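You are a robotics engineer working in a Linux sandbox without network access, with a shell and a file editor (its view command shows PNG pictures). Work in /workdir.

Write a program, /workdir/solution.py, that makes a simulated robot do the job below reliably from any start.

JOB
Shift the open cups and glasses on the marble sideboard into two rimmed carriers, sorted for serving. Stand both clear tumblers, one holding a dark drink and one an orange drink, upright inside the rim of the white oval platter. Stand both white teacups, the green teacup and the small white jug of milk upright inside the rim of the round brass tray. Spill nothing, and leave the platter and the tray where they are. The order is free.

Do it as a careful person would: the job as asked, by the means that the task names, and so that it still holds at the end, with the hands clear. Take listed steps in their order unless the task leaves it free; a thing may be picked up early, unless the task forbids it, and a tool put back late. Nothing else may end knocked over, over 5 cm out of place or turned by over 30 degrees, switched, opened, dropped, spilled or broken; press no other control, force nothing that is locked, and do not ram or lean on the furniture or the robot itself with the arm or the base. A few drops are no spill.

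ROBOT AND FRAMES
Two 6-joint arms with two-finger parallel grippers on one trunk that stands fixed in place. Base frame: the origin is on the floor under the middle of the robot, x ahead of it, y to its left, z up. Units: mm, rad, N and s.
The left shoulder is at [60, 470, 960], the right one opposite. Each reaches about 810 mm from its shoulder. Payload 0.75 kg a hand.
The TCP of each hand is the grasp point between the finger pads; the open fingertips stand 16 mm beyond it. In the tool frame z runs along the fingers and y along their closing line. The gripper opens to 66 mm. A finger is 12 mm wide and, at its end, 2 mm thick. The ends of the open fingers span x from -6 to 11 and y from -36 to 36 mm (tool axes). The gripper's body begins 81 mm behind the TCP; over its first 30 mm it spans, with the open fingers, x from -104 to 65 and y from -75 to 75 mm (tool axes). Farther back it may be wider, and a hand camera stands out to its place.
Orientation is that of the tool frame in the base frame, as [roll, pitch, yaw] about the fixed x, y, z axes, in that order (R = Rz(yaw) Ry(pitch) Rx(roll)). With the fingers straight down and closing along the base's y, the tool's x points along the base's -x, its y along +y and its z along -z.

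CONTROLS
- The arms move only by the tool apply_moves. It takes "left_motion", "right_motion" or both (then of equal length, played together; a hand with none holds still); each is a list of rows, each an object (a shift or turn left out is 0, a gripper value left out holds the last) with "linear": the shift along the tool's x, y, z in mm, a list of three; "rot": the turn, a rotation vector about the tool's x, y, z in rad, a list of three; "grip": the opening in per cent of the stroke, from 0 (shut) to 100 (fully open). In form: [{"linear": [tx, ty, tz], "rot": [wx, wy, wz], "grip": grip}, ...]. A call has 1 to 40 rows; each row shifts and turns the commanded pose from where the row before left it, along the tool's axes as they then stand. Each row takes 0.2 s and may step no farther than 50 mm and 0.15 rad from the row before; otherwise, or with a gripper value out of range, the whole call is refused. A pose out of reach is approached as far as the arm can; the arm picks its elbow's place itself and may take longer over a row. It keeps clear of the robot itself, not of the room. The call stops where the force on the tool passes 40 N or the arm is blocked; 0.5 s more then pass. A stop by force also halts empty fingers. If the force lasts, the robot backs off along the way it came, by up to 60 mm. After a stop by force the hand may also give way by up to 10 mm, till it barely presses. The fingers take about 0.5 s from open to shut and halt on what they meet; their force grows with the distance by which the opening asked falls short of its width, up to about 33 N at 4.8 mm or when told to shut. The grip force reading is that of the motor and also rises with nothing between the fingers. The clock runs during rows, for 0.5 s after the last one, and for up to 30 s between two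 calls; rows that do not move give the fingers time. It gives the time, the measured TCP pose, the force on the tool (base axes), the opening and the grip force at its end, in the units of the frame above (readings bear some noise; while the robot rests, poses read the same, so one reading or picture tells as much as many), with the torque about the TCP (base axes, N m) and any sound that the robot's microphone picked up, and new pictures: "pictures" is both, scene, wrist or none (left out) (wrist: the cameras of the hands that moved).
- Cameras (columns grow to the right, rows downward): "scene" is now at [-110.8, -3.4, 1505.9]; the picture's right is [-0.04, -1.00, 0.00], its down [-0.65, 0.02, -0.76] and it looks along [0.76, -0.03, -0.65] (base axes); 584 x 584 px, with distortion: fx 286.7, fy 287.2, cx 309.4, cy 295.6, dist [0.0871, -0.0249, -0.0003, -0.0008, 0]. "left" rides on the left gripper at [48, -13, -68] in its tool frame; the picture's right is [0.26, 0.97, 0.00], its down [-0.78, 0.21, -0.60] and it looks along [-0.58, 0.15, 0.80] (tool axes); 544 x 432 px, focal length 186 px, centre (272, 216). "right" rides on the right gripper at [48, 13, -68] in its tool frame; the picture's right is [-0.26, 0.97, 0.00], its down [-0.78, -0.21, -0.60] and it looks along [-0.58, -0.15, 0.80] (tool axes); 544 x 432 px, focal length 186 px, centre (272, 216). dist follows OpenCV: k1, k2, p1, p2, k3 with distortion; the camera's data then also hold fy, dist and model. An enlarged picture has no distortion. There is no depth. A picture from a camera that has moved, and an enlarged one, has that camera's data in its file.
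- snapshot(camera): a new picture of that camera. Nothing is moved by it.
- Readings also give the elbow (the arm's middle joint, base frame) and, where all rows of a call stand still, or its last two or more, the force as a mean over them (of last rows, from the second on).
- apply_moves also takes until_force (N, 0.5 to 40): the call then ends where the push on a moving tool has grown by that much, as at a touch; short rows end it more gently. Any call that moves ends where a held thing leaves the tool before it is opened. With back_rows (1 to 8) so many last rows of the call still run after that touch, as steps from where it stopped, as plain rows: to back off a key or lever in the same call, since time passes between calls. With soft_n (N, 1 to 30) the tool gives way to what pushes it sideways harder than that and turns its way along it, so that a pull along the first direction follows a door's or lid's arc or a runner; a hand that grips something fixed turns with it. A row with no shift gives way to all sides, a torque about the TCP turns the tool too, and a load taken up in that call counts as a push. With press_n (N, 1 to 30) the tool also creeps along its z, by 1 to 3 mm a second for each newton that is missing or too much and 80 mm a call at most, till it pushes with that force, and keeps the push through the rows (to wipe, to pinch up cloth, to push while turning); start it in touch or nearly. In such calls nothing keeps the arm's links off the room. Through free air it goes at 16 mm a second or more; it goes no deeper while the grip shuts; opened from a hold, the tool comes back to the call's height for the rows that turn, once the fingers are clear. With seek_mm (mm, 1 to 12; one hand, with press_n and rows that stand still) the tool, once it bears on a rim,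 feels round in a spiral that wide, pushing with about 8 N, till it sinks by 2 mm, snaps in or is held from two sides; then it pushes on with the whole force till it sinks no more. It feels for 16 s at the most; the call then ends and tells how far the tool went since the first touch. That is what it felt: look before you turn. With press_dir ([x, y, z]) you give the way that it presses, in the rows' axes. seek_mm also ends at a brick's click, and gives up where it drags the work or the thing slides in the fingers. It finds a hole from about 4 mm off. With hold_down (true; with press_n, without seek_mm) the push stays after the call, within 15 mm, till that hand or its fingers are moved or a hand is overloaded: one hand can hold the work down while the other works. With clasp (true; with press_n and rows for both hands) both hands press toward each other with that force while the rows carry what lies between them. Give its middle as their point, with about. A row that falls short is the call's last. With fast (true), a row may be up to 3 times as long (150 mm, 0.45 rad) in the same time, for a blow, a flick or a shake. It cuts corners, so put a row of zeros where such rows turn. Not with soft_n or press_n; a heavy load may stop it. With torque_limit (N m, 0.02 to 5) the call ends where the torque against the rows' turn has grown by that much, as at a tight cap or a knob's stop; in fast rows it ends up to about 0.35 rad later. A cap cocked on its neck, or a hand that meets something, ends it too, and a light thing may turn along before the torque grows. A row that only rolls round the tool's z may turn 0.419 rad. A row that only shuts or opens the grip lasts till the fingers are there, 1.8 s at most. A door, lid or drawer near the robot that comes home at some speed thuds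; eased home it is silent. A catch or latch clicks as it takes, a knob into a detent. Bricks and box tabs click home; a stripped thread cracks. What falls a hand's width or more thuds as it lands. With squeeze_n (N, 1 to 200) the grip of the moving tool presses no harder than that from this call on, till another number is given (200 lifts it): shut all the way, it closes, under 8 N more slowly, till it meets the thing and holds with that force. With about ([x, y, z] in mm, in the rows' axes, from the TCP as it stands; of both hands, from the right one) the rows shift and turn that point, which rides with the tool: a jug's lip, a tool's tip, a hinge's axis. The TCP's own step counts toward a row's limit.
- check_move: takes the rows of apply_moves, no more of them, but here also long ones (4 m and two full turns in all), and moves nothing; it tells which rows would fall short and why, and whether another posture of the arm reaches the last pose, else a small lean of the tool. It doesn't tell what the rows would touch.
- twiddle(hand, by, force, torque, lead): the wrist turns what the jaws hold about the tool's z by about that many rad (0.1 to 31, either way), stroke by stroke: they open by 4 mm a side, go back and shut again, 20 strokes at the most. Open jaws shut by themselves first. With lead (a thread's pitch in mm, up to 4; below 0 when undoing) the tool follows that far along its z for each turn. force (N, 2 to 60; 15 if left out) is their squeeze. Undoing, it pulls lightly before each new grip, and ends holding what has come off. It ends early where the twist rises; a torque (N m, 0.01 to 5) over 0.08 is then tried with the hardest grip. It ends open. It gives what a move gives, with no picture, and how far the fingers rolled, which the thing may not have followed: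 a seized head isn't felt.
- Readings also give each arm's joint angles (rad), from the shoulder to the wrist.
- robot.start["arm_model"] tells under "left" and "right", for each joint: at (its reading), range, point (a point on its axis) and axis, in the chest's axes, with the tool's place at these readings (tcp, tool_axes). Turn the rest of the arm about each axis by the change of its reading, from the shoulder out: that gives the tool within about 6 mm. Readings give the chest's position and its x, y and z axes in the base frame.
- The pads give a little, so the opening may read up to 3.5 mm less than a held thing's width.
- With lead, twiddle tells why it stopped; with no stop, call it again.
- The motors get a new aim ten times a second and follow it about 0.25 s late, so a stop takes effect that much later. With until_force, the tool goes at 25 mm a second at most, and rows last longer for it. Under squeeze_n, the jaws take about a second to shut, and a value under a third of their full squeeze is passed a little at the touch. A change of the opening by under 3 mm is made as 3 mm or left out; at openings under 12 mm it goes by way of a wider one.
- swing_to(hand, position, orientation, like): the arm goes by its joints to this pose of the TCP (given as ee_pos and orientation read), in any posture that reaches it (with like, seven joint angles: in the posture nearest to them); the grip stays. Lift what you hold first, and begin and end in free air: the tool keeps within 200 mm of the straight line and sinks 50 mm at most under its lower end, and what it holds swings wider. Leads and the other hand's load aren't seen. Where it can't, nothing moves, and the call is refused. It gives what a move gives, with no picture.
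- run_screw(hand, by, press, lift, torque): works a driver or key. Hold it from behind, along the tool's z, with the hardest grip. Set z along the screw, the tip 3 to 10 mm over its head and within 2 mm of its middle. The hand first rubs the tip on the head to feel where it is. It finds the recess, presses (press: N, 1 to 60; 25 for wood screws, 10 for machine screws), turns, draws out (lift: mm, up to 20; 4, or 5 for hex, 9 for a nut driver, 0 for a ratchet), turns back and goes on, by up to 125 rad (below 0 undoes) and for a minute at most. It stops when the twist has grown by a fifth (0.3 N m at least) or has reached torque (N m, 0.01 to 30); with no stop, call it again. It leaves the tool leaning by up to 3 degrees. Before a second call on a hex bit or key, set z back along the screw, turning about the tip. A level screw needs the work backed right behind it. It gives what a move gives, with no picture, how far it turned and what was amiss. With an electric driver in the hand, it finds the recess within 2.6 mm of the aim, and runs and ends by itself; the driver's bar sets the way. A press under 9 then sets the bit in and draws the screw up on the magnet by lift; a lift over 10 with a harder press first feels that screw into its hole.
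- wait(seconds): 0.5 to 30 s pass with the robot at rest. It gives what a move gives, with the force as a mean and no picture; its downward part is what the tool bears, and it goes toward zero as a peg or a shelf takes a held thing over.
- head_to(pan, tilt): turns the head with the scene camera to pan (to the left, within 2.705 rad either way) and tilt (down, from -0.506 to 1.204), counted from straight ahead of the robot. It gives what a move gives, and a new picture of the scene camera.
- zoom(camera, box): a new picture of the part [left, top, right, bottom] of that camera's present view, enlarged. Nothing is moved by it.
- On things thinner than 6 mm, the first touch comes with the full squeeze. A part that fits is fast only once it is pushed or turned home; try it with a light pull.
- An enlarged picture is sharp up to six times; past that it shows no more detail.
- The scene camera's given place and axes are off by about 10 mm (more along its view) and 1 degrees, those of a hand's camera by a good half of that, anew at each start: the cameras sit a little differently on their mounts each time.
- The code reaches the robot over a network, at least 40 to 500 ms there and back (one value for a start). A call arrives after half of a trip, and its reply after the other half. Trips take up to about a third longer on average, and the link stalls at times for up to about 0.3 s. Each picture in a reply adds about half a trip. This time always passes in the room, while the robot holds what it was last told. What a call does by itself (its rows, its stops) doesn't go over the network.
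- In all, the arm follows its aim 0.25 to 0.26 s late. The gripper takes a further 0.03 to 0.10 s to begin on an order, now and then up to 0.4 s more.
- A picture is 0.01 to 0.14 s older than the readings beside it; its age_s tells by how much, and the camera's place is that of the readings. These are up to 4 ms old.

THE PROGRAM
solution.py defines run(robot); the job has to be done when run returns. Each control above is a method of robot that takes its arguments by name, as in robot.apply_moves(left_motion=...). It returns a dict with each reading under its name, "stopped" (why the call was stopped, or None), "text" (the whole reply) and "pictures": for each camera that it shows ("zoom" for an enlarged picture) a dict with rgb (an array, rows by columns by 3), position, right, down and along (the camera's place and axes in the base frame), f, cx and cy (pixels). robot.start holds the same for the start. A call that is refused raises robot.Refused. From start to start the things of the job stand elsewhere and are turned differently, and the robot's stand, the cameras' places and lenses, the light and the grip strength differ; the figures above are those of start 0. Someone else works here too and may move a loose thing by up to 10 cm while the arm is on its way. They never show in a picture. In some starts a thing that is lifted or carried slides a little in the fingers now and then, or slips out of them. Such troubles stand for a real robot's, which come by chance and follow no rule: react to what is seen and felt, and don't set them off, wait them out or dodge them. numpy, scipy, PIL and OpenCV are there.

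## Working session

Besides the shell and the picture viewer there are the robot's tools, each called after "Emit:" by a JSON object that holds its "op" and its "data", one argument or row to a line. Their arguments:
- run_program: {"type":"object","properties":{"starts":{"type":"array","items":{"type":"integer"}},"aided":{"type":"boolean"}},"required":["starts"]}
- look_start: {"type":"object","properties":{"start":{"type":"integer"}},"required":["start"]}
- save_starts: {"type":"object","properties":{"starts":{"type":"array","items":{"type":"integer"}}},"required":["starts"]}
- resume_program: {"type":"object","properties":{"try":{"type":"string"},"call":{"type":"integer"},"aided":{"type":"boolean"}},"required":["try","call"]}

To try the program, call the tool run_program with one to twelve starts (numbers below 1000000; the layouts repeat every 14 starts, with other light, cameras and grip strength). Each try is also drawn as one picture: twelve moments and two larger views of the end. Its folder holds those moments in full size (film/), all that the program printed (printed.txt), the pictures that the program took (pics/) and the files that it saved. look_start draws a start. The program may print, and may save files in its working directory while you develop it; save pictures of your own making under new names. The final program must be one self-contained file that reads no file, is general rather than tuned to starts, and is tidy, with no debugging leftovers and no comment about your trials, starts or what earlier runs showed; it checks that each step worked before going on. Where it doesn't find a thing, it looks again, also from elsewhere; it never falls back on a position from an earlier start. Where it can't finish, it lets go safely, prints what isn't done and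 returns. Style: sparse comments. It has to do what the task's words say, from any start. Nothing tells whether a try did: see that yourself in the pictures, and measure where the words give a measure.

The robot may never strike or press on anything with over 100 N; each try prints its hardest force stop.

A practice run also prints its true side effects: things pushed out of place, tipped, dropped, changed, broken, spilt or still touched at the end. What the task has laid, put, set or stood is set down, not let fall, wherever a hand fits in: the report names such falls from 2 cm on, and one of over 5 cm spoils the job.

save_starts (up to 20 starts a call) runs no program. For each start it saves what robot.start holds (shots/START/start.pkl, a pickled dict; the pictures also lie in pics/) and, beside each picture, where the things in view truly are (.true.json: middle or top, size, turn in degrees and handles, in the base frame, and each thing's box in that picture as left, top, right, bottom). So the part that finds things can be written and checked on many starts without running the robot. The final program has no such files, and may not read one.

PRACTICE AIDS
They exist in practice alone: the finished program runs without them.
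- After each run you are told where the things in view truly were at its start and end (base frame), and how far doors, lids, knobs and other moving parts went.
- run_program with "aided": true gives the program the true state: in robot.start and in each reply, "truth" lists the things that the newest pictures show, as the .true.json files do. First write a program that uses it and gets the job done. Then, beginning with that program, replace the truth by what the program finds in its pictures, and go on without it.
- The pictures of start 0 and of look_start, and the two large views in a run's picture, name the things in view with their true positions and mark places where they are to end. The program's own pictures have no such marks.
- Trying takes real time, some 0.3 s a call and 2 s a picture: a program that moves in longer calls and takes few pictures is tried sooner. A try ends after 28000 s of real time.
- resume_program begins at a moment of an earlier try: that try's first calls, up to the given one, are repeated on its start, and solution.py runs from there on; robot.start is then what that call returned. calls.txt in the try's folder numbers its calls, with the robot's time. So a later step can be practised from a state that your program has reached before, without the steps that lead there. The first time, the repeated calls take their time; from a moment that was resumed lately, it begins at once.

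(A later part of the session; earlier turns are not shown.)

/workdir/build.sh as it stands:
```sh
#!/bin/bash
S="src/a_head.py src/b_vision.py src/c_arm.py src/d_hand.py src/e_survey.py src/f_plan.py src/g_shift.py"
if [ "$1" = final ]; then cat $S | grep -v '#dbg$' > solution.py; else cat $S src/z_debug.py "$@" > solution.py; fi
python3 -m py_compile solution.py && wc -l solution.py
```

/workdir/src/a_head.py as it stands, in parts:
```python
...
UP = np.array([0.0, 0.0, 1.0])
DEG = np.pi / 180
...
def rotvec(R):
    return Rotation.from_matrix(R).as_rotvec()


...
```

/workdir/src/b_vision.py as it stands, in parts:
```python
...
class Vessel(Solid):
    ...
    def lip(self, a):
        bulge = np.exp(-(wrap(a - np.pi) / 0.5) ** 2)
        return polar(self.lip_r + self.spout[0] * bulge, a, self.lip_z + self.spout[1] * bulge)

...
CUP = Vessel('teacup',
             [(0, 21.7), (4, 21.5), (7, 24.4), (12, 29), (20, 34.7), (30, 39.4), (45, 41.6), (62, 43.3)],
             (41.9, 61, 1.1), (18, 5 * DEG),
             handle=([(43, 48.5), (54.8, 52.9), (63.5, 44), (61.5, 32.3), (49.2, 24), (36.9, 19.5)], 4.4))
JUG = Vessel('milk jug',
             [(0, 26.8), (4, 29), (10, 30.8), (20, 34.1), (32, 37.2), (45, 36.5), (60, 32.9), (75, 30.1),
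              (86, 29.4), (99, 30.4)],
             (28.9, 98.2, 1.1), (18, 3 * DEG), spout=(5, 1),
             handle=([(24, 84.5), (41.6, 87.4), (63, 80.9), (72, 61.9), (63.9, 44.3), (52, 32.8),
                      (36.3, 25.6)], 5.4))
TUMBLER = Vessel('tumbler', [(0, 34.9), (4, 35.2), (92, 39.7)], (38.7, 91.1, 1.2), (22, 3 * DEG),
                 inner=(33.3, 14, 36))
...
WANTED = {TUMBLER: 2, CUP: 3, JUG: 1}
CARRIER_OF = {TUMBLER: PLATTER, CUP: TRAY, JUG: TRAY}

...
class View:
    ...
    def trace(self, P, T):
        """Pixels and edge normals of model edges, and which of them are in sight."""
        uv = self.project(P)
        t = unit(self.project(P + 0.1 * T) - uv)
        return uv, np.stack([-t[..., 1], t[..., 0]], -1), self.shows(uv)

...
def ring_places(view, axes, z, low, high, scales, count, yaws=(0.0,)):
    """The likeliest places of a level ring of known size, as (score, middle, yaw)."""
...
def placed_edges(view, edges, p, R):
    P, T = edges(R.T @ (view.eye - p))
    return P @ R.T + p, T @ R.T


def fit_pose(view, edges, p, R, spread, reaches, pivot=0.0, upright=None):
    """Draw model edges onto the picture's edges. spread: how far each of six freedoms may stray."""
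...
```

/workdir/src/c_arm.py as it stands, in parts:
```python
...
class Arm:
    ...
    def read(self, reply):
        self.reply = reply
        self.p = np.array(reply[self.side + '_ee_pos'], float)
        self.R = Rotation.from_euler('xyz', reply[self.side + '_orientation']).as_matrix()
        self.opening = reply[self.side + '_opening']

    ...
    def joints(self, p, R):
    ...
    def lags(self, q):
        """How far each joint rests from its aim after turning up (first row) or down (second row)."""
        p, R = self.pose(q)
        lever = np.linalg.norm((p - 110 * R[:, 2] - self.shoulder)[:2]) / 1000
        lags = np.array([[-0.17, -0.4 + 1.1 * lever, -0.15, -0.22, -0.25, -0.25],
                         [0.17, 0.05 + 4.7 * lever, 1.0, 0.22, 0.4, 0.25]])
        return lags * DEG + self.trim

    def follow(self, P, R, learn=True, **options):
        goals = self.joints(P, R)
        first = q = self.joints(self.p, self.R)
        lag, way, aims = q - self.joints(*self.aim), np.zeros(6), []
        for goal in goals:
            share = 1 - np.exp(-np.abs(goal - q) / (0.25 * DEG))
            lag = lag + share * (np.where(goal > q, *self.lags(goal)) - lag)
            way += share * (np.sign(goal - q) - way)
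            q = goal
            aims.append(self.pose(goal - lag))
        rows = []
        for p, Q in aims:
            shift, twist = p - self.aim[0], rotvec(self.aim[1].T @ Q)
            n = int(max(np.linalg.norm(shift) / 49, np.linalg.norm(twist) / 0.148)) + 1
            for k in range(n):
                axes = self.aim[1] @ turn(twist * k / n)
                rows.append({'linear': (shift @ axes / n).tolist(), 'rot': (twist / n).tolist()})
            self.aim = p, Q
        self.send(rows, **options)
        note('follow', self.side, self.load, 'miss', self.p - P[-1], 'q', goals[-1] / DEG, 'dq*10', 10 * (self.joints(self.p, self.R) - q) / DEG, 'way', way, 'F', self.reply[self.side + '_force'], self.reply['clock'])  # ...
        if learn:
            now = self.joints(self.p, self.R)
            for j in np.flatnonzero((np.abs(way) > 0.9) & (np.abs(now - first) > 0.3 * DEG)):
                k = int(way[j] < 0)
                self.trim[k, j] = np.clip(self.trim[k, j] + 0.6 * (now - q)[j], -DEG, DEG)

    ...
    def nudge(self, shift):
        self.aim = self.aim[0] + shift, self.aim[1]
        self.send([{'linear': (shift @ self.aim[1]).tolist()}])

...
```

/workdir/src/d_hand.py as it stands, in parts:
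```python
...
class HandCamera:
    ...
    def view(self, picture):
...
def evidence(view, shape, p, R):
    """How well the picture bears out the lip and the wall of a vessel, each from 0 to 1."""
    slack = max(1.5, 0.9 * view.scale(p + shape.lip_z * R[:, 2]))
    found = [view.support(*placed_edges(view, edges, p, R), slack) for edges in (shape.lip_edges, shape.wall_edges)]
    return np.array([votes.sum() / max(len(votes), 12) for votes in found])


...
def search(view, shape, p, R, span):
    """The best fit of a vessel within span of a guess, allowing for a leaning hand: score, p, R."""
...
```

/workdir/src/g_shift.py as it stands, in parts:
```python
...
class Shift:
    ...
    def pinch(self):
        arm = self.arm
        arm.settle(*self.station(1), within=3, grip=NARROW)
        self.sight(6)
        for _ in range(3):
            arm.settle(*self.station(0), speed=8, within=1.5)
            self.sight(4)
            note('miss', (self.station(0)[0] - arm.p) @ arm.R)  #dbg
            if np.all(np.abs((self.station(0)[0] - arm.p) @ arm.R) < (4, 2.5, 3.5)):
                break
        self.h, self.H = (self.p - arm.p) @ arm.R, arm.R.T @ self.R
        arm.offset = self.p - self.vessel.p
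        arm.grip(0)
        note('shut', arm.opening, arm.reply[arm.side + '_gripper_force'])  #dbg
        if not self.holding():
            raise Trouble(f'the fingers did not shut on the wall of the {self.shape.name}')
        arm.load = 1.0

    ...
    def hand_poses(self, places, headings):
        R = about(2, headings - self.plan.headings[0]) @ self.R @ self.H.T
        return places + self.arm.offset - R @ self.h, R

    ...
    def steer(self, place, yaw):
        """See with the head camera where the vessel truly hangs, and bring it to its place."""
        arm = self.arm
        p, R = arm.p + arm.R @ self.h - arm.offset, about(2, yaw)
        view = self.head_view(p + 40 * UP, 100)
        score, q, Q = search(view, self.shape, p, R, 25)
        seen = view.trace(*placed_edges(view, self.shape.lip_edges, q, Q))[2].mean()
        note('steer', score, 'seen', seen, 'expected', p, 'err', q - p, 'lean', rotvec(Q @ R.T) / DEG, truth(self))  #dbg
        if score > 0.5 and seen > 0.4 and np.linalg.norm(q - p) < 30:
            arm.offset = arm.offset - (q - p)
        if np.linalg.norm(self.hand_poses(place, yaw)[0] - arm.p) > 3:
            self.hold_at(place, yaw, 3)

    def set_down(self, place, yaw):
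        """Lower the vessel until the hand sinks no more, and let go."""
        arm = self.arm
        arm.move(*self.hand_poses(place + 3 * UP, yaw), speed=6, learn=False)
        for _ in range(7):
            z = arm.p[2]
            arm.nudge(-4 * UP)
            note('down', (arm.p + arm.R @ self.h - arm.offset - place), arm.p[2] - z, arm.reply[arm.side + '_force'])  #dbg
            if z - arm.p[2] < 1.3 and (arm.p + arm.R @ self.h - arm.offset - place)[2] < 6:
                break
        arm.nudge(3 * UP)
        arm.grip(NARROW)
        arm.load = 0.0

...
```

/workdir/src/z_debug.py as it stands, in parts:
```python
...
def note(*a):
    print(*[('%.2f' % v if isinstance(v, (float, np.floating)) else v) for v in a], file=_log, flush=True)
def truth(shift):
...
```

```bash
cd /workdir && wc -l solution.py src/*.py && grep -v '^follow' runs/010_start3/log.txt | cut -c1-230 | sed 's/np.float64//g' | head -120
```

```text
  1260 solution.py
    65 src/a_head.py
   323 src/b_vision.py
   169 src/c_arm.py
    80 src/d_hand.py
   185 src/e_survey.py
   203 src/f_plan.py
   220 src/g_shift.py
    15 src/z_debug.py
  2520 total
SURVEY [('brass tray', [509.0, 133.0, 930.0], 0, 1.0), ('platter', [520.0, -166.0, 930.0], -1, 1.0), ('wide urn', [642.0, 452.0, 930.0], 0, 1.0), ('tall urn', [746.0, -380.0, 930.0], 0, 1.0), ('teacup', [386.0, 398.0, 930.0], 55, 
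PLAN left teacup [386.  397.7 930. ] -> [596.3 110.1 949. ] cost 10.56 tilt 33.33 phi 138.36
hover 0.80 off [13.1 14.   7. ] vs expected [13.1 14.   7. ] lean [-1.2 -1.2 -1.5]
check brass tray [-0.7 -0.1  0.8] 0.97
check platter [0.8 0.2 0.2] 0.91
check teacup [-0.2 -0.4  4.6] [8.8 9.6]
check teacup [0.6 0.4 1.1] [8.4 7.6]
sight [6.6 8.3] [-0.7  0.6 -1.4] [ 0.1 -0.2 -1.9]
sight [8.7 6.8] [-0.3  1.4 -0.5] [-0.6  0.5 -2.6]
miss [ 2.2  0.5 -1.8]
shut 4.10 21.10
hang 0.71 foot [ 0.6 -1.1  1.5] rot [ 0.1 -3.   6.5] open 4.10 ('TRUE', array([394.2, 408.6, 946. ]), 2)
hang 0.76 foot [-0.6 -0.  -0.1] rot [0.6 0.9 0.1] open 4.10 ('TRUE', array([479.3, 244.3, 959. ]), 1)
steer 0.79 seen 0.52 expected [469.1 229.7 959.7] err [ 23.1  13.9 -14.1] lean [ 0.  -2.2  0. ] ('TRUE', array([480.3, 243.3, 960. ]), 1)
hang 0.70 foot [-0.1  0.3  0.3] rot [-0.  -0.2  0.2] open 4.10 ('TRUE', array([604. , 123.8, 945. ]), 2)
steer 0.77 seen 0.43 expected [592.9 109.9 946.8] err [ 2.8  7.9 -4. ] lean [ 0.9 -0.8 -0. ] ('TRUE', array([604. , 123.8, 945. ]), 2)
down [ 0.3 -0.5 -0.4] -0.20 [24.5, -12.3, 6.6]
SURVEY [('brass tray', [508.0, 133.0, 930.0], 0, 1.0), ('platter', [520.0, -166.0, 930.0], -1, 1.0), ('wide urn', [642.0, 452.0, 930.0], 0, 1.0), ('tall urn', [746.0, -380.0, 930.0], 0, 1.0), ('tumbler', [433.0, -347.0, 930.0], 0,
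PLAN right tumbler [ 433.1 -346.9  930. ] -> [ 571.3 -167.3  952. ] cost 10.65 tilt 33.12 phi -79.84
hover 0.81 off [15.5  3.4  0.7] vs expected [15.5  3.4  0.7] lean [ 1.5 -1.3  0. ]
check brass tray [0.2 0.1 0.9] 0.86
check platter [-1.  -0.   1.5] 0.90
check tumbler [-0.2 -0.1  0.1] [8.  8.4]
sight [8.3 8.3] [-0.2 -2.1  0.4] [-0.1  0.7  0. ]
sight [6.9 8.6] [-0.1 -0.6  0.4] [ 0.4 -0.2 -0. ]
miss [ 1.1 -1.3 -1.5]
shut 5.50 20.90
hang 0.80 foot [-0.6 -1.3 -0.3] rot [ 0.   0.2 -0. ] open 5.50 ('TRUE', array([ 446., -348.,  941.]), 1)
hang 0.67 foot [ 0.3 -0.4  0.9] rot [ 0.3 -0.6  0. ] open 5.50 ('TRUE', array([ 511., -253.,  973.]), 0)
steer 0.87 seen 0.73 expected [ 495.9 -253.6  973.5] err [ 4.8 -1.7 -2. ] lean [-0.4 -0.7 -0. ] ('TRUE', array([ 511., -253.,  973.]), 0)
hang 0.73 foot [ 0.1 -0.2 -0.9] rot [-0.7  0.2 -0. ] open 5.50 ('TRUE', array([ 582., -160.,  952.]), 1)
steer 0.93 seen 0.70 expected [ 572.6 -164.4  949.6] err [-1.4 -3.2  1. ] lean [-0.1 -0.5 -0. ] ('TRUE', array([ 582., -160.,  953.]), 1)
down [-1.9  0.5 -0.7] 0.00 [19.9, 11.3, 6.0]
SURVEY [('brass tray', [508.0, 133.0, 930.0], 0, 1.0), ('platter', [522.0, -166.0, 930.0], -1, 1.0), ('wide urn', [642.0, 452.0, 930.0], 0, 1.0), ('tall urn', [746.0, -380.0, 930.0], 0, 1.0), ('tumbler', [567.0, -168.0, 936.0], 0,
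PLAN right teacup [ 387.6 -556.   930. ] -> [484.6  46.1 949. ] cost 12.94 tilt 40.26 phi 88.35
hover 0.79 off [24.1 -2.7  5.7] vs expected [12.3 -8.4  3.3] lean [ 1.  -2.   1.5]
check brass tray [0.2 0.2 0.9] 0.87
check platter [-0.1  0.1 -0.7] 0.85
check tumbler [ 0.4 -0.  -0.4] [9.1 8.4]
check tumbler [ 0.9 -0.7  0.5] [9.4 8.4]
check teacup [-2.8 -0.5  4.8] [9.4 8.7]
check teacup [ 2.  -1.7 -0.3] [7.3 7.3]
sight [6.5 9.7] [-0.4 -1.4 -1.6] [ 0.   0.  -0.4]
sight [7.6 6.1] [-0.9 -0.6 -0.2] [0.1 0.2 0.7]
miss [ 0.5 -0.5 -0.8]
shut 4.10 20.70
hang 0.77 foot [ 1.6 -1.9 -1.3] rot [-0.  -1.2 -2.5] open 3.90 ('TRUE', array([ 409.2, -562. ,  944. ]), 1)
hang 0.73 foot [-0.  -0.2  0.1] rot [ 0.1 -0.1  1.2] open 3.90 ('TRUE', array([ 407.5, -336.4,  945. ]), 1)
steer 0.79 seen 0.86 expected [ 386.7 -333.5  945.2] err [ 5.9 -2.6 -0.3] lean [ 0.5 -0.7  6.6] ('TRUE', array([ 407.5, -336.4,  945. ]), 1)
hang 0.64 foot [ 0.1 -0.1 -0.3] rot [-0.1 -0.1  2. ] open 3.90 ('TRUE', array([ 459.4, -134. ,  960. ]), 1)
steer 0.81 seen 0.75 expected [ 442.9 -134.2  957.7] err [-4.6 -3.9  9. ] lean [ 0.1 -1.1  3.8] ('TRUE', array([ 459.4, -133. ,  960. ]), 1)
hang 0.76 foot [-0.  -0.3  0.1] rot [-0.1 -0.2  0.8] open 3.90 ('TRUE', array([504.4,  51.8, 942. ]), 2)
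steer 0.87 seen 0.58 expected [483.5  46.  946.6] err [ 3.9 -0.9  0.2] lean [ 1.  -1.6  0.6] ('TRUE', array([504.4,  51.8, 942. ]), 2)
down [-0.3  1.   5.3] -0.30 [11.7, 12.2, 8.8]
SURVEY [('brass tray', [508.0, 133.0, 930.0], 0, 1.0), ('platter', [521.0, -166.0, 930.0], -1, 1.0), ('wide urn', [642.0, 452.0, 930.0], 0, 1.0), ('tall urn', [746.0, -380.0, 930.0], 0, 1.0), ('tumbler', [573.0, -453.0, 930.0], 0,
PLAN left teacup [521.4 367.  930. ] -> [531.3 220.2 949. ] cost 15.81 tilt 47.20 phi 80.95
hover 0.79 off [10.1 11.1 -6. ] vs expected [  0.8   3.1 -15.1] lean [-0.2 -2.3  0.2]
check brass tray [0.1 0.  0.9] 0.87
check teacup [ 2.2  1.3 -0.3] [8.9 7.8]
check teacup [-2.4 -0.3  6. ] [9.7 6.1]
check teacup [-3.7 -0.9  4.3] [9.3 7.2]
sight [6.1 5.7] [-1.6 -0.3  1.1] [-0.6  0.4 -0.2]
sight [4.8 6.3] [-1.2  2.7  0. ] [0.8 0.1 0.2]
miss [-0.5  1.4  0. ]
shut 6.60 21.00
hang 0.58 foot [-1.   1.4 -1.1] rot [1.9 1.1 0. ] open 6.30 ('TRUE', array([527.4, 375.1, 946. ]), 4)
hang 0.85 foot [-4.4  0.6  0.5] rot [ 0.2  0.6 -0. ] open 6.30 ('TRUE', array([534.8, 236.6, 940. ]), 2)
steer 0.78 seen 0.40 expected [525.5 222.6 946.3] err [  4.1  10.6 -15. ] lean [1.7 3.9 0. ] ('TRUE', array([535.8, 236.6, 940. ]), 2)
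down [-1.6 -0.6 -2.3] -4.10 [1.0, -0.7, 4.8]
down [-1.9 -0.7 -6.4] -4.20 [0.4, -1.5, 4.5]
down [-0.8 -1.1 -6.8] -0.60 [0.9, -0.4, 6.8]
SURVEY [('brass tray', [508.0, 133.0, 930.0], 0, 1.0), ('platter', [521.0, -166.0, 930.0], -1, 1.0), ('wide urn', [642.0, 452.0, 930.0], 0, 1.0), ('tall urn', [746.0, -380.0, 930.0], 0, 1.0), ('tumbler', [573.0, -452.0, 930.0], 0,
PLAN right tumbler [ 572.8 -452.3  930. ] -> [ 470.5 -165.1  952. ] cost 38.16 tilt 33.12 phi -109.84
hover 0.86 off [18.7  2.8 -0.1] vs expected [1.1 0.1 4.9] lean [ 1.2 -1.1  0. ]
check brass tray [0.2 0.  1. ] 0.83
check platter [-0.2 -0.  -0.3] 0.87
check tumbler [ 2.3 -1.1  0. ] [9.4 8.1]
check tumbler [-0.3  0.3 -0.3] [9.  8.1]
sight [8. 9.] [-1.4 -2.5  0.4] [-0.8  0.5  0. ]
sight [6.5 8.3] [-0.8 -0.3 -0.3] [ 0.3  0.6 -0. ]
miss [-0.2  0.  -0.7]
shut 5.70 21.20
hang 0.63 foot [-1.4 -3.1  0. ] rot [-1.5 -0.   0. ] open 5.70 ('TRUE', array([ 588., -455.,  942.]), 2)
hang 0.74 foot [0.7 0.5 0.7] rot [ 1.3 -1.7 -0. ] open 5.70 ('TRUE', array([ 479., -328.,  972.]), 1)
steer 0.85 seen 0.58 expected [ 462.5 -327.4  972.6] err [ 3.1 -0.3  0.6] lean [ 0.6 -0.7  0. ] ('TRUE', array([ 479., -328.,  973.]), 1)
hang 0.73 foot [-0.1 -0.2 -0.4] rot [-0.4  0.5  0. ] open 5.70 ('TRUE', array([ 484., -162.,  949.]), 1)
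steer 0.80 seen 0.67 expected [ 469.6 -163.9  950.3] err [-0.5 -3.4 -0.6] lean [-0.9  0.8 -0. ] ('TRUE', array([ 484., -161.,  950.]), 1)
down [0.7 0.8 0.5] -0.60 [11.8, 7.4, 8.0]
SURVEY [('brass tray', [508.0, 133.0, 930.0], 0, 1.0), ('platter', [522.0, -166.0, 930.0], -1, 1.0), ('wide urn', [642.0, 452.0, 930.0], 0, 1.0), ('tall urn', [746.0, -380.0, 930.0], 0, 1.0), ('tumbler', [473.0, -165.0, 936.0], 0,
PLAN left milk jug [484.1 629.8 930. ] -> [420.  151.9 949. ] cost 71.42 tilt 33.12 phi 82.40
hover 0.76 off [10.  10.3  5.4] vs expected [ 6.7  7.3 -4.7] lean [-1.6 -2.3 -1.1]
check brass tray [0.1 0.1 1.1] 0.84
check teacup [0.5 5.1 0.6] [7.9 8.3]
check teacup [-2.7 -0.3  6.2] [9.8 6.1]
check milk jug [-0.6 -0.6  2.2] [7.6 8.1]
check teacup [-3.1 -0.9  4.4] [9.2 7.3]
sight [7.6 9.7] [-1.4  2.6  0.3] [-0.  -0.1  1.8]
sight [7.4 8.7] [-1.2  1.2 -0.7] [-0.2  0.2  1. ]
miss [ 0.4  2.2 -0.2]
shut 5.60 21.50
hang 0.67 foot [0.5 0.2 0. ] rot [ 0.7 -0.5 -0.9] open 5.50 ('TRUE', array([487.4, 641.4, 942.5]), 1)
hang 0.69 foot [ 0.   0.7 -0. ] rot [ 0.9 -0.   0.3] open 5.50 ('TRUE', array([385.9, 492.5, 939.5]), 1)
steer 0.77 seen 0.43 expected [382.3 476.8 939.9] err [-4.1  3.7  2.8] lean [ 0.5  1.1 -0.2] ('TRUE', array([384.9, 492.5, 939.5]), 1)
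hang 0.70 foot [ 0.2 -0.2 -0.2] rot [-0.1 -0.2 -0.3] open 5.50 ('TRUE', array([399. , 323. , 953.5]), 0)
steer 0.70 seen 0.69 expected [389.8 307.7 956.6] err [ 2.1  4.5 -1.7] lean [-0.6 -1.1 -2.6] ('TRUE', array([399. , 323. , 953.5]), 0)
hang 0.70 foot [-0.3 -0.2  0.3] rot [-0.4  0.3 -0.7] open 5.50 ('TRUE', array([426.6, 162.8, 944.5]), 0)
steer 0.82 seen 0.67 expected [417.6 151.1 946.9] err [-1.8  4.2  2.7] lean [-0.1  0.4 -1.5] ('TRUE', array([428.6, 161.8, 945.5]), 0)
down [ 3.5 -2.7  6.2] 0.00 [5.9, -3.1, 15.6]
down [ 4.  -3.2  6.3] 0.00 [5.8, -1.5, 16.9]
down [ 4.7 -3.8  6.5] 0.00 [5.5, -2.7, 19.7]
down [ 6.  -4.6  6.7] 0.00 [5.0, -3.1, 22.5]
down [ 7.6 -5.9  6.6] -0.30 [4.6, -2.4, 25.4]
down [ 8.9 -6.5  6.7] 0.00 [4.5, -1.7, 29.7]
down [ 9.9 -7.4  6.9] 0.00 [3.9, -2.1, 33.8]
SURVEY [('brass tray', [508.0, 133.0, 930.0], 0, 1.0), ('platter', [522.0, -166.0, 930.0], -1, 1.0), ('wide urn', [642.0, 452.0, 930.0], 0, 1.0), ('tall urn', [746.0, -380.0, 930.0], 0, 1.0), ('milk jug', [419.0, 150.0, 933.0], -1
```

View /workdir/runs/010_start3/film.png

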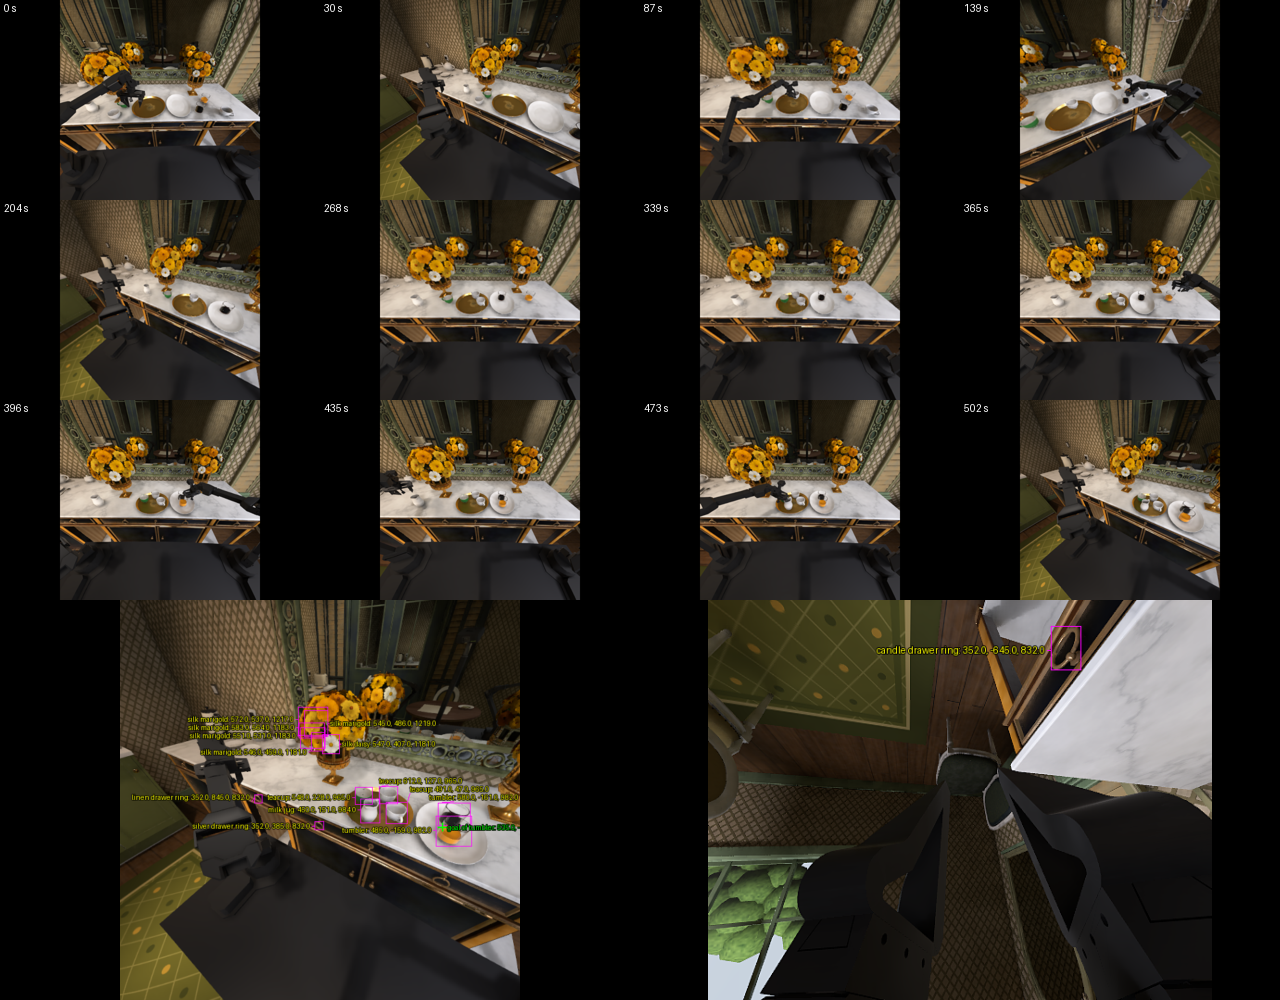

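```bash
cd /workdir && grep '^follow' runs/010_start3/log.txt | cut -c8-230 | awk '$2=="1.00"' | sed 's/  */ /g' | head -50; echo; grep '^follow' runs/010_start3/log.txt | cut -c8-230 | awk '$2=="0.00"' | sed 's/  */ /g' | head -22
```

```text
left 1.00 miss [-0.5 0. -2.3] q [ 9.9 -4.9 112.8 -37.1 69.3 102.7] dq*10 [-2.2 3.5 -0.5 4.6 0.9 -0.8] way [ 0.3 -1. -1. 0.9 1. -1. ] F [2.8, -1.6, -10.6] 69.40
left 1.00 miss [-0.2 -0. -1.2] q [-16.4 17.8 84.1 -34.4 67.8 84.1] dq*10 [-0.5 1.6 -0.5 1.3 1.3 1.8] way [-1. 1. -1. 1. -1. -1.] F [-13.5, 6.1, -4.3] 73.30
left 1.00 miss [-3. -0.6 -2.2] q [-26.3 49.6 37.1 -27. 70.4 59.3] dq*10 [-2. -2.3 6.9 0.8 0.4 0.6] way [-1. 1. -1. 1. 1. -1.] F [-24.7, 12.0, -8.3] 79.30
left 1.00 miss [-0.5 -0.5 -0.5] q [-27.2 50.5 34.8 -26.6 71.6 57.8] dq*10 [-0.6 1. -1.1 0.1 1.6 -3.3] way [-0.9 1. -1. 0.7 1. -1. ] F [-25.6, 13.7, -9.0] 82.40
left 1.00 miss [ 0.3 -0.5 -3.3] q [-27.2 50.2 37.7 -27. 69.2 59.1] dq*10 [-0.7 2.4 1.2 1.2 -2.3 -2.1] way [ 0.2 -0.7 1. -0.8 -1. 1. ] F [27.3, -12.5, 5.6] 84.00
right 1.00 miss [ 0. -1.2 -6.4] q [ 10.5 0.3 103.1 4.9 42.9 -0.8] dq*10 [-2.5 6.6 2.5 2.5 0. -8.1] way [-0. -1. -1. -0.7 1. 0.8] F [3.0, 0.6, -12.7] 143.50
right 1.00 miss [ 0.9 -0.5 -3.2] q [ 10.5 0.3 103.1 4.9 42.9 -0.8] dq*10 [-0.7 6.7 -3.6 -1.3 5.2 -1.5] way [ 0.6 -0.9 -0.6 -0.6 -0. 1. ] F [6.5, 0.2, -8.5] 144.70
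right 1.00 miss [ 0.1 0.1 -4.3] q [ 10.5 0.3 103.1 4.9 42.9 -0.8] dq*10 [ 0.5 6. -0.8 -1.4 3.2 -2.9] way [ 0.2 -0.9 0.8 0.4 -0.9 0.4] F [15.4, 2.2, -0.6] 145.90
right 1.00 miss [-0.3 0.6 -4.7] q [ 10.5 0.3 103.1 4.9 42.9 -0.8] dq*10 [ 1.7 5.8 0.1 -2.6 2.6 2.8] way [-0.2 -0.9 0.3 0.4 -0.7 0.7] F [12.8, 1.9, -2.8] 147.20
right 1.00 miss [ 1.8 -3.6 -3.3] q [21. 16.7 78.4 3.1 50.9 2.2] dq*10 [-4.8 4.6 -2. 0.3 3.8 -4.9] way [ 1. 1. -1. -1. 1. 1.] F [-15.2, -5.9, -10.3] 150.20
right 1.00 miss [ 0.7 0.1 -5.3] q [21.6 16.5 78.2 2.5 52. 3. ] dq*10 [ 0.3 7.1 -2.4 -1.6 4.5 -1.9] way [ 1. -0.9 0. -0.9 0.9 1. ] F [1.1, 0.4, -11.9] 153.40
right 1.00 miss [ 0.4 1.7 -5.1] q [21.6 16.5 78.2 2.5 52. 3. ] dq*10 [ 1.7 6.9 -1.9 -0.3 2.7 0.7] way [-0.1 -0.9 0.6 0.5 -0.8 0.5] F [11.5, 5.3, -3.1] 154.60
right 1.00 miss [-0.8 1.5 -7. ] q [21.6 16.5 78.2 2.5 52. 3. ] dq*10 [1.7 6.1 2. 0.6 1.8 1.2] way [-0.5 -0.9 0.5 0.1 -0.7 -0.3] F [17.8, 8.3, 0.0] 155.80
right 1.00 miss [ 0.6 -0.6 -5.5] q [21.6 16.5 78.2 2.5 52. 3. ] dq*10 [-1.4 5.8 0.3 1.6 1.9 -4.6] way [-0.5 -0.9 -0.5 -0.2 -0.5 -0.4] F [0.8, 1.1, -12.2] 157.20
right 1.00 miss [ 1.2 3.3 -1.3] q [26.3 39. 49.7 1.7 57.9 4.4] dq*10 [ 3.7 6.9 -9.2 -5.2 3.1 6.8] way [ 1. 1. -1. -1. 1. 1.] F [-21.8, -10.7, -10.6] 159.80
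right 1.00 miss [-1.1 1.4 -3.5] q [26.3 39.1 52.3 2.4 54.7 4.3] dq*10 [ 1.8 3.1 -0.4 -0.5 2.8 -2.9] way [-0.8 -0.9 1. 1. -1. -1. ] F [22.1, 12.2, 4.2] 164.80
right 1.00 miss [-0.5 -1. -4.6] q [-38.2 12.3 97.9 45.5 68.5 -89.7] dq*10 [ 0. 4.1 2.1 -3.5 -3.4 -0.1] way [ 0. -1. -1. -1. 1. 1.] F [2.5, -0.8, -10.6] 225.90
right 1.00 miss [ 0.3 -1.8 -0.8] q [-38.2 12.3 97.9 45.5 68.5 -89.7] dq*10 [-0.1 1.5 -2.2 -4.4 -1.7 3.7] way [-0. -0.8 -0.6 0.8 0.7 0. ] F [0.8, -2.6, -10.5] 227.10
right 1.00 miss [-1.7 -0.9 -0.8] q [ -0.9 6.1 104.7 44.6 54.6 -73.2] dq*10 [-1.5 -1.8 2.9 -1. 1.4 -4.7] way [ 1. 0.7 -0.7 -0.8 -1. 1. ] F [-12.7, -1.7, -3.6] 230.70
right 1.00 miss [-0.3 -0.4 -3. ] q [ -0.1 4.5 106.4 44.2 53.3 -71.5] dq*10 [-0.6 2.8 2.1 0.7 -0.9 -6.4] way [ 1. -1. 1. -0.8 -1. 1. ] F [15.1, -0.9, -1.1] 233.90
right 1.00 miss [-1.4 0.9 -0.9] q [ -0.1 4.5 106.4 44.2 53.3 -71.5] dq*10 [ 1.6 -0.8 2.1 -0.8 0. 3. ] way [ 0.2 -0.7 -0.6 -0.3 0.3 0.9] F [4.5, -1.9, -7.3] 235.10
right 1.00 miss [-1.1 1.7 -3.4] q [ 29.3 21.6 82.1 25.3 40.4 -30.4] dq*10 [ 2.5 3.1 0.7 -0.9 -0.2 7.2] way [ 1. 1. -1. -1. -1. 1.] F [-13.0, -7.6, -4.4] 238.50
right 1.00 miss [-0.1 0.9 0.6] q [ 30. 22.5 82.6 24. 38.1 -27.6] dq*10 [ 0.1 0.8 -2.1 2.7 2.1 -3.3] way [ 0.8 0.9 0.8 -1. -1. 1. ] F [-0.1, -0.7, 3.8] 243.20
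right 1.00 miss [-0.6 -0. -2.7] q [47.1 52.4 36.4 -4.6 49.9 15.7] dq*10 [-0.5 0.6 2.9 3.8 -1. 1.4] way [ 1. 1. -1. -1. 1. 1.] F [-18.6, -20.4, -6.9] 246.40
right 1.00 miss [-0.6 0.4 -5.7] q [47.6 51.8 37.7 -5.5 49.4 17.4] dq*10 [ 0.6 4.1 1.1 0.1 0.3 -1.3] way [ 0.9 -0.9 1. -1. -0.8 1. ] F [23.4, 24.6, 2.6] 249.20
right 1.00 miss [-0.9 0.1 1.8] q [47.6 51.8 37.7 -5.5 49.4 17.4] dq*10 [ 1.5 -2.1 0.9 -3.9 0.6 5. ] way [-0.2 -0.8 -0.4 -0.1 -0.1 0.4] F [17.7, 18.9, -0.6] 250.40
right 1.00 miss [-0.9 0.2 2.2] q [47.6 51.8 40.1 -5.7 47. 17.8] dq*10 [-0.6 -4.9 6.4 5.3 -6.2 -1. ] way [-0.5 0.6 1. 0.5 -1. -0.5] F [6.3, 6.8, 2.4] 252.10
left 1.00 miss [-0.8 -0.7 -4.2] q [ -30.1 31.3 75.9 45.2 87.7 -121.7] dq*10 [ 0.3 2.2 2.7 -4.8 -3. 2.7] way [ 0.1 -1. -1. -0.6 1. 1. ] F [1.7, -0.4, -10.6] 311.50
left 1.00 miss [-0.3 -0.6 0.5] q [ -30.1 31.3 75.9 45.2 87.7 -121.7] dq*10 [ 0.2 -0.9 -1.4 -3.4 0.4 4.9] way [-0.1 -0.6 -0.7 0.9 0.7 -0.7] F [1.2, -1.5, -10.3] 312.70
left 1.00 miss [-1. 2.1 -3.2] q [-33.8 21.1 89.5 45.4 42.3 -81.8] dq*10 [ 3.1 -0. 3.2 -7.9 -1.4 3.8] way [ 1. 1. -1. -1. -1. 1.] F [-12.6, 7.3, -3.1] 317.80
left 1.00 miss [2.1 1.8 1.2] q [-35.2 21.1 86.9 44.7 44.6 -81.2] dq*10 [ 3.8 1.7 -6.1 -6.8 3.3 9.8] way [-1. -0. -1. 0.3 1. 0.5] F [-9.1, 8.9, -2.4] 320.90
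left 1.00 miss [-0.6 0.1 -2.3] q [-35.2 21.1 86.9 44.7 44.6 -81.2] dq*10 [-0.5 1.6 1.1 -0.4 1.3 4.6] way [-0.8 -0.5 0.9 0.9 -0.7 -1. ] F [10.0, -7.2, -0.7] 322.10
left 1.00 miss [-1. -0.3 -1.2] q [-35.2 21.9 88.4 46.4 43. -83.6] dq*10 [-0.8 -0.6 2.9 1. -1.3 -0.3] way [ 0.2 0.9 1. 1. -1. -1. ] F [-0.3, -0.3, 4.8] 323.50
right 1.00 miss [-1.1 0.6 -9.2] q [ 1.3 21.8 77.5 -12.1 48.7 28. ] dq*10 [-0.8 6. 5.3 5.2 -1.2 -7.4] way [-0.4 -0.9 -1. 0.9 1. -1. ] F [1.6, 0.5, -12.3] 378.70
right 1.00 miss [-0.2 -0.6 -5.4] q [ 1.3 21.8 77.5 -12.1 48.7 28. ] dq*10 [-1.1 5.6 -0.4 2.2 3.2 -5.4] way [ 0.3 -0.9 -0.9 -0.9 0.4 0.9] F [2.4, -0.6, -12.0] 380.10
right 1.00 miss [ 0. -0.6 -4.9] q [ 1.3 21.8 77.5 -12.1 48.7 28. ] dq*10 [-0.7 5.6 -1.3 1. 3.7 -3.4] way [ 0.4 -0.9 0.2 -0.6 -0.7 0.9] F [4.4, -0.5, -10.8] 381.30
right 1.00 miss [ 0.5 -1.5 -3.9] q [ 1.3 21.8 77.5 -12.1 48.7 28. ] dq*10 [ 0.3 4.2 0.9 -7.1 -0.8 -0.8] way [ 0.3 -0.9 0.4 -0.3 -0.8 0.7] F [20.4, 0.1, -0.3] 382.50
right 1.00 miss [ 1. -1.5 -4.1] q [16.7 5. 92.5 -7.1 49.7 21.6] dq*10 [-3.1 5.2 -0. 2.6 0.8 -2.8] way [ 1. -1. -1. 1. 1. -1.] F [3.5, 0.3, -12.0] 386.10
right 1.00 miss [ 0.1 -0.4 2.6] q [17.4 5.9 91. -8.2 52.5 22.3] dq*10 [-0.2 -3.8 1.4 -1.3 -3.8 -3.9] way [ 1. 0.8 -1. -1. 1. 1. ] F [-8.8, -3.9, -7.6] 390.80
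right 1.00 miss [-0.1 2. -1.1] q [33.8 22.2 75.3 -6.6 51.6 19.3] dq*10 [ 2.7 4.9 -6.3 -1.8 6.7 0.6] way [ 1. 1. -1. 1. -1. -1.] F [-12.9, -10.5, -9.4] 393.80
right 1.00 miss [-0.6 -0.4 -1.9] q [34.1 22.5 77.3 -7.1 48.6 20.2] dq*10 [ 0.5 2. -1. -1.1 4.4 -0.2] way [ 0.3 -0.4 1. -0.7 -1. 1. ] F [8.8, 5.9, 3.0] 398.60
left 1.00 miss [ 0.3 -0.3 -4.8] q [ 25.1 9. 90.9 1.7 45.7 -13.5] dq*10 [-0.6 5.8 -0.6 0.1 3.2 0.3] way [ 0. -0.9 -1. 0.3 1. -0.8] F [-0.4, 0.5, -12.0] 447.90
left 1.00 miss [ 0.7 0.5 -3.6] q [ 25.1 9. 90.9 1.7 45.7 -13.5] dq*10 [-0.9 5. -0.7 3.4 0.6 -5.7] way [ 0.2 -0.9 0.2 -0. -0.7 -0.1] F [6.6, 4.3, -6.7] 449.10
left 1.00 miss [ 0.9 0. -3.3] q [ 25.1 9. 90.9 1.7 45.7 -13.5] dq*10 [-1.1 5.1 -1.6 2.1 2. 1.7] way [ 0.3 -0.9 0.2 -0.7 -0.2 0.9] F [8.1, 1.8, -6.7] 450.30
left 1.00 miss [ 0.5 1. -3.9] q [ 25.1 9. 90.9 1.7 45.7 -13.5] dq*10 [-0.2 4.8 0.5 3.5 -1.2 -8. ] way [ 0.4 -0.9 0.5 -0.6 -0.5 -0.5] F [14.0, 6.0, -0.3] 451.80
left 1.00 miss [-1.8 0.6 -6. ] q [ 8.3 -15.5 113.8 0.7 48.2 -12.5] dq*10 [ 3.4 4.5 4. -4.1 3. 7.1] way [-1. -1. 1. -0.9 1. 0.8] F [13.0, 3.3, 0.1] 455.20
left 1.00 miss [-0.7 -1.5 -2.8] q [ 8.3 -14.5 113.6 -0.5 47.6 -12. ] dq*10 [-2.3 0.3 4.4 -0.2 -2.5 0.3] way [-0.8 0.9 -0.9 -1. -1. -0.6] F [-10.5, 0.4, -8.0] 459.80
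left 1.00 miss [ 0. -0.2 -1.8] q [ 8.3 -14.5 113.6 -0.5 47.6 -12. ] dq*10 [ 1.1 0.7 2.8 -3.1 -3.2 0.9] way [ 0.6 -0.1 -0.8 0.1 0.6 -0.1] F [-9.5, -3.1, -10.8] 461.00
left 1.00 miss [-0.3 -0.5 -4. ] q [-19.5 -8. 105.5 0.8 49.2 -14.4] dq*10 [-2.6 3.6 2.8 4.3 -1.2 -5.1] way [-1. 1. -1. 1. 1. -1.] F [-9.8, 5.5, -9.6] 464.20
left 1.00 miss [ 0.4 0.9 -3.5] q [-20.7 -8. 105. 1.9 49.9 -16.3] dq*10 [ 3.6 4.5 0.4 -4.9 1.8 7.9] way [-1. -0.8 -0.9 0.9 1. -1. ] F [3.8, 0.8, -10.3] 467.30

left 0.00 miss [ 2.3 0.1 -1.9] q [ 60. -33.5 104.8 -0. 83.6 -0. ] dq*10 [-13.6 0.5 3.9 8.2 -5.3 -7.8] way [ 1. -1. 1. -0.1 -1. 1. ] F [5.9, 4.6, 0.7] 9.20
right 0.00 miss [ 0.6 0.1 -1.4] q [-60. -33.5 104.8 -0. 83.7 0. ] dq*10 [ 2.3 -0.7 3.2 -0.6 -2.9 3.4] way [-1. -1. 1. -0.1 -1. 1. ] F [3.1, -1.4, 4.8] 13.80
left 0.00 miss [ 2.3 3. -0.4] q [ 10.3 -11.3 108.8 -33.4 77. 92.9] dq*10 [ 4.7 5.9 -4.7 1.6 2. 10.2] way [-1. 1. -1. -1. -1. -0.1] F [-10.4, -0.5, -4.4] 54.20
left 0.00 miss [ 1.2 -0.6 2.5] q [ 9. -6.1 111.1 -36.3 70.3 98.4] dq*10 [-3.2 -0.9 -4.9 3.2 0.2 3.1] way [-1. 1. 1. -1. -1. 1.] F [-0.5, 1.7, 6.5] 63.00
left 0.00 miss [0.6 4.3 1.2] q [ 9.7 -3.8 114.9 -37.7 66.7 104.6] dq*10 [ 9.9 -1.4 -0.2 -2.2 2.3 4.3] way [ 1. 1. 1. -1. -1. 1.] F [0.6, -1.0, 6.5] 65.30
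left 0.00 miss [ 0. 1.1 -0.4] q [ 9.7 -3.8 114.9 -37.7 66.7 104.6] dq*10 [ 2.8 -0.6 1.8 -1.6 -1.3 2.8] way [-1. 0.4 0.1 0.6 -0.6 -0.8] F [-0.2, 2.1, 6.4] 66.50
left 0.00 miss [ 0.6 -0.9 3.8] q [-27.2 50.8 31.8 -26.2 74.1 56.5] dq*10 [-0.2 1.1 -8. -0.8 2.8 1.6] way [ 0. 0.9 -1. 1. 1. -1. ] F [-25.0, 12.8, -8.0] 88.30
left 0.00 miss [ 0.9 1.9 -3.6] q [-25.1 47. 31.4 -26.6 78.8 56.5] dq*10 [ 1.8 3.1 -0.2 1.3 2.9 -2.4] way [ 1. -1. 0.2 -0.7 1. -0.5] F [2.2, -2.0, -8.5] 89.90
left 0.00 miss [-0.8 -0.9 -0.1] q [ 60. -33.5 104.8 -0. 83.6 -0. ] dq*10 [ 6.3 -4.8 3.3 -5.6 -2.3 5.6] way [ 1. -1. 1. 1. 1. -1.] F [1.8, -1.2, -2.7] 99.30
right 0.00 miss [-1.5 1.2 0.5] q [ 11.7 -8.3 100.4 1.9 54.8 1.9] dq*10 [ 1.3 -3.3 2.5 2.4 -1. -0.9] way [ 1. 1. -1. 0.8 -1. 1. ] F [-10.1, -3.1, -4.4] 126.60
right 0.00 miss [ 1.8 -3. -0.8] q [ 11. -1. 101.6 4.2 44.9 0.1] dq*10 [-5.3 3.4 -2.5 1.7 1.3 -3.5] way [-1. 1. 1. 1. -1. -1.] F [0.2, -1.5, 7.3] 134.90
right 0.00 miss [ 0.5 -1.3 -3. ] q [ 11. -1. 101.6 4.2 44.9 0.1] dq*10 [-2.5 3.4 1. 1.6 -0.3 0.2] way [ 0.9 -0.7 0.6 -0.5 -0.4 0.8] F [9.9, 1.8, 0.4] 136.10
right 0.00 miss [-0.2 -0.4 -2.4] q [ 11. -1. 101.6 4.2 44.9 0.1] dq*10 [-0. 1.8 1.7 -1.3 -0.4 0.9] way [ 0.6 -0.7 -0.3 -0.5 0.1 -0.1] F [5.7, -1.7, -5.6] 137.30
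right 0.00 miss [-1.4 0.9 -1.8] q [ 10.5 0.8 105.7 5.2 39.7 -1.2] dq*10 [ 2.5 -0.8 4.1 -2.3 -2.8 4.4] way [-0.8 1. 1. 1. -1. -1. ] F [-2.0, 0.2, 2.7] 139.40
right 0.00 miss [ 1.1 0.5 -0.4] q [ 10.5 0.8 105.7 5.2 39.7 -1.2] dq*10 [ 0.4 2.9 -2.4 0.2 0.4 -0. ] way [-0.6 0.3 -0.8 0.6 0.7 -0.8] F [-12.0, -0.6, -5.4] 140.70
right 0.00 miss [0.3 0.9 2. ] q [26.2 39.1 46.6 2.6 60.6 3.9] dq*10 [ 0.2 -2.1 1.7 1.6 -5. 0.3] way [ 0. 0.5 -1. -0.5 1. 0.8] F [-10.0, -5.6, -8.7] 169.20
right 0.00 miss [ 1.2 1.1 -4.3] q [26. 33.9 47.9 2.7 64.6 3.9] dq*10 [ 0.4 3.7 1.9 0.4 -3.9 -0.3] way [-0.6 -1. 1. -0.4 1. -0.2] F [12.7, 7.5, 0.4] 170.80
right 0.00 miss [-0.5 2.2 0.4] q [-60. -33.5 104.8 -0. 83.7 0. ] dq*10 [-2.6 -3.2 0.3 4.5 3.7 -9.3] way [-1. -1. 1. -1. 1. -1.] F [3.4, -2.8, 0.0] 178.70
right 0.00 miss [-1.9 0.3 3.1] q [-42. 6.1 95.3 41.2 76.8 -84.4] dq*10 [-1.2 -5.3 -0.7 -2. 3.3 5.8] way [ 1. 1. -1. 1. -1. -1.] F [-10.2, 8.2, -3.6] 204.40
right 0.00 miss [ 0.9 -1.3 2.4] q [-38.1 11.4 96.2 44.9 70.3 -88. ] dq*10 [-0.1 -1.4 -3.4 -1.5 -0.8 -0.6] way [ 1. 1. 1. 1. -1. -1.] F [0.2, -1.4, 6.3] 217.20
right 0.00 miss [0.7 1.8 2. ] q [-38.3 13.3 99.9 46.5 66.3 -92.2] dq*10 [ 3.1 -2.8 -0.8 -0.7 -0.1 0.4] way [-0.6 1. 1. 1. -1. -1. ] F [0.0, -0.3, 6.5] 219.60
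right 0.00 miss [ 0.4 1.5 -0.7] q [-38.3 13.3 99.9 46.5 66.3 -92.2] dq*10 [ 1.8 1.2 0.1 0.8 0.8 -1.9] way [-0.7 0.7 0.3 0.3 0.1 -0.1] F [0.2, -0.7, 5.7] 220.80
```

```bash
cd /workdir && python3 - <<'EOF'
s=open('/workdir/src/c_arm.py').read()
s=s.replace('''        return lags * DEG + self.trim
''','''        sag = self.load * np.array([0, 3.6 * lever, 0.3, 0, 0.9, 0])
        return (lags + sag) * DEG + self.trim
''')
s=s.replace("        first = q = self.joints(self.p, self.R)\n","        q = self.joints(self.p, self.R)\n")
s=s.replace("np.flatnonzero((np.abs(way) > 0.9) & (np.abs(now - first) > 0.3 * DEG))","np.flatnonzero(np.abs(way) > 0.75)")
s=s.replace("self.trim[k, j] + 0.6 * (now - q)[j]","self.trim[k, j] + 0.5 * (now - q)[j]")
open('/workdir/src/c_arm.py','w').write(s)
s=open('/workdir/src/b_vision.py').read()
s=s.replace('''CARRIER_OF =''','''KILOS = {TUMBLER: 0.36, CUP: 0.21, JUG: 0.33}
CARRIER_OF =''')
open('/workdir/src/b_vision.py','w').write(s)
s=open('/workdir/src/g_shift.py').read()
s=s.replace("arm.load = 1.0","arm.load = KILOS[self.shape]")
old=s[s.index("        score, q, Q = search(view, self.shape, p, R, 25)"):s.index("        if np.linalg.norm(self.hand_poses(place, yaw)[0] - arm.p) > 3:")]
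new='''        lip = self.shape.lip_z * UP
        fits = [fit_pose(view, self.shape.edges, ring - lip, R, [5, 5, 0.2, DEG, DEG, 0.05], (4, 3, 2, 1.5, 1), lip[2])
                for _, ring, _ in ring_places(view, (self.shape.lip_r,) * 2, (p + lip)[2], p - 20, p + 20, (1.0,), 3)]
        score, q, Q = max(((evidence(view, self.shape, *fit) @ [0.65, 0.35], *fit) for fit in fits),
                          key=lambda found: found[0])
        seen = view.trace(*placed_edges(view, self.shape.lip_edges, q, Q))[2].mean()
        note('steer', score, 'seen', seen, 'expected', p, 'err', q - p, 'lean', rotvec(Q @ R.T) / DEG, truth(self))  #dbg
        if score > 0.5 and seen > 0.3:
            arm.offset = arm.offset - (q - p) * [1, 1, 0]
'''
s=s.replace(old,new)
old=s[s.index("        for _ in range(7):"):s.index("        arm.nudge(3 * UP)")]
new='''        stalls = 0
        for _ in range(9):
            z = arm.p[2]
            arm.nudge(-3.5 * UP)
            note('down', (arm.p + arm.R @ self.h - arm.offset - place), arm.p[2] - z, arm.reply[arm.side + '_force'], truth(self))  #dbg
            stalls = stalls + 1 if z - arm.p[2] < 1.2 else 0
            if stalls >= 3 or stalls == 2 and arm.reply[arm.side + '_force'][2] > 8:
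                break
'''
s=s.replace(old,new)
s=s.replace("arm.nudge(3 * UP)","arm.nudge(5 * UP)")
s=s.replace("place + 3 * UP, yaw), speed=6","place + 5 * UP, yaw), speed=6")
open('/workdir/src/g_shift.py','w').write(s)
EOF
./build.sh
```

```text
1268 solution.py
```

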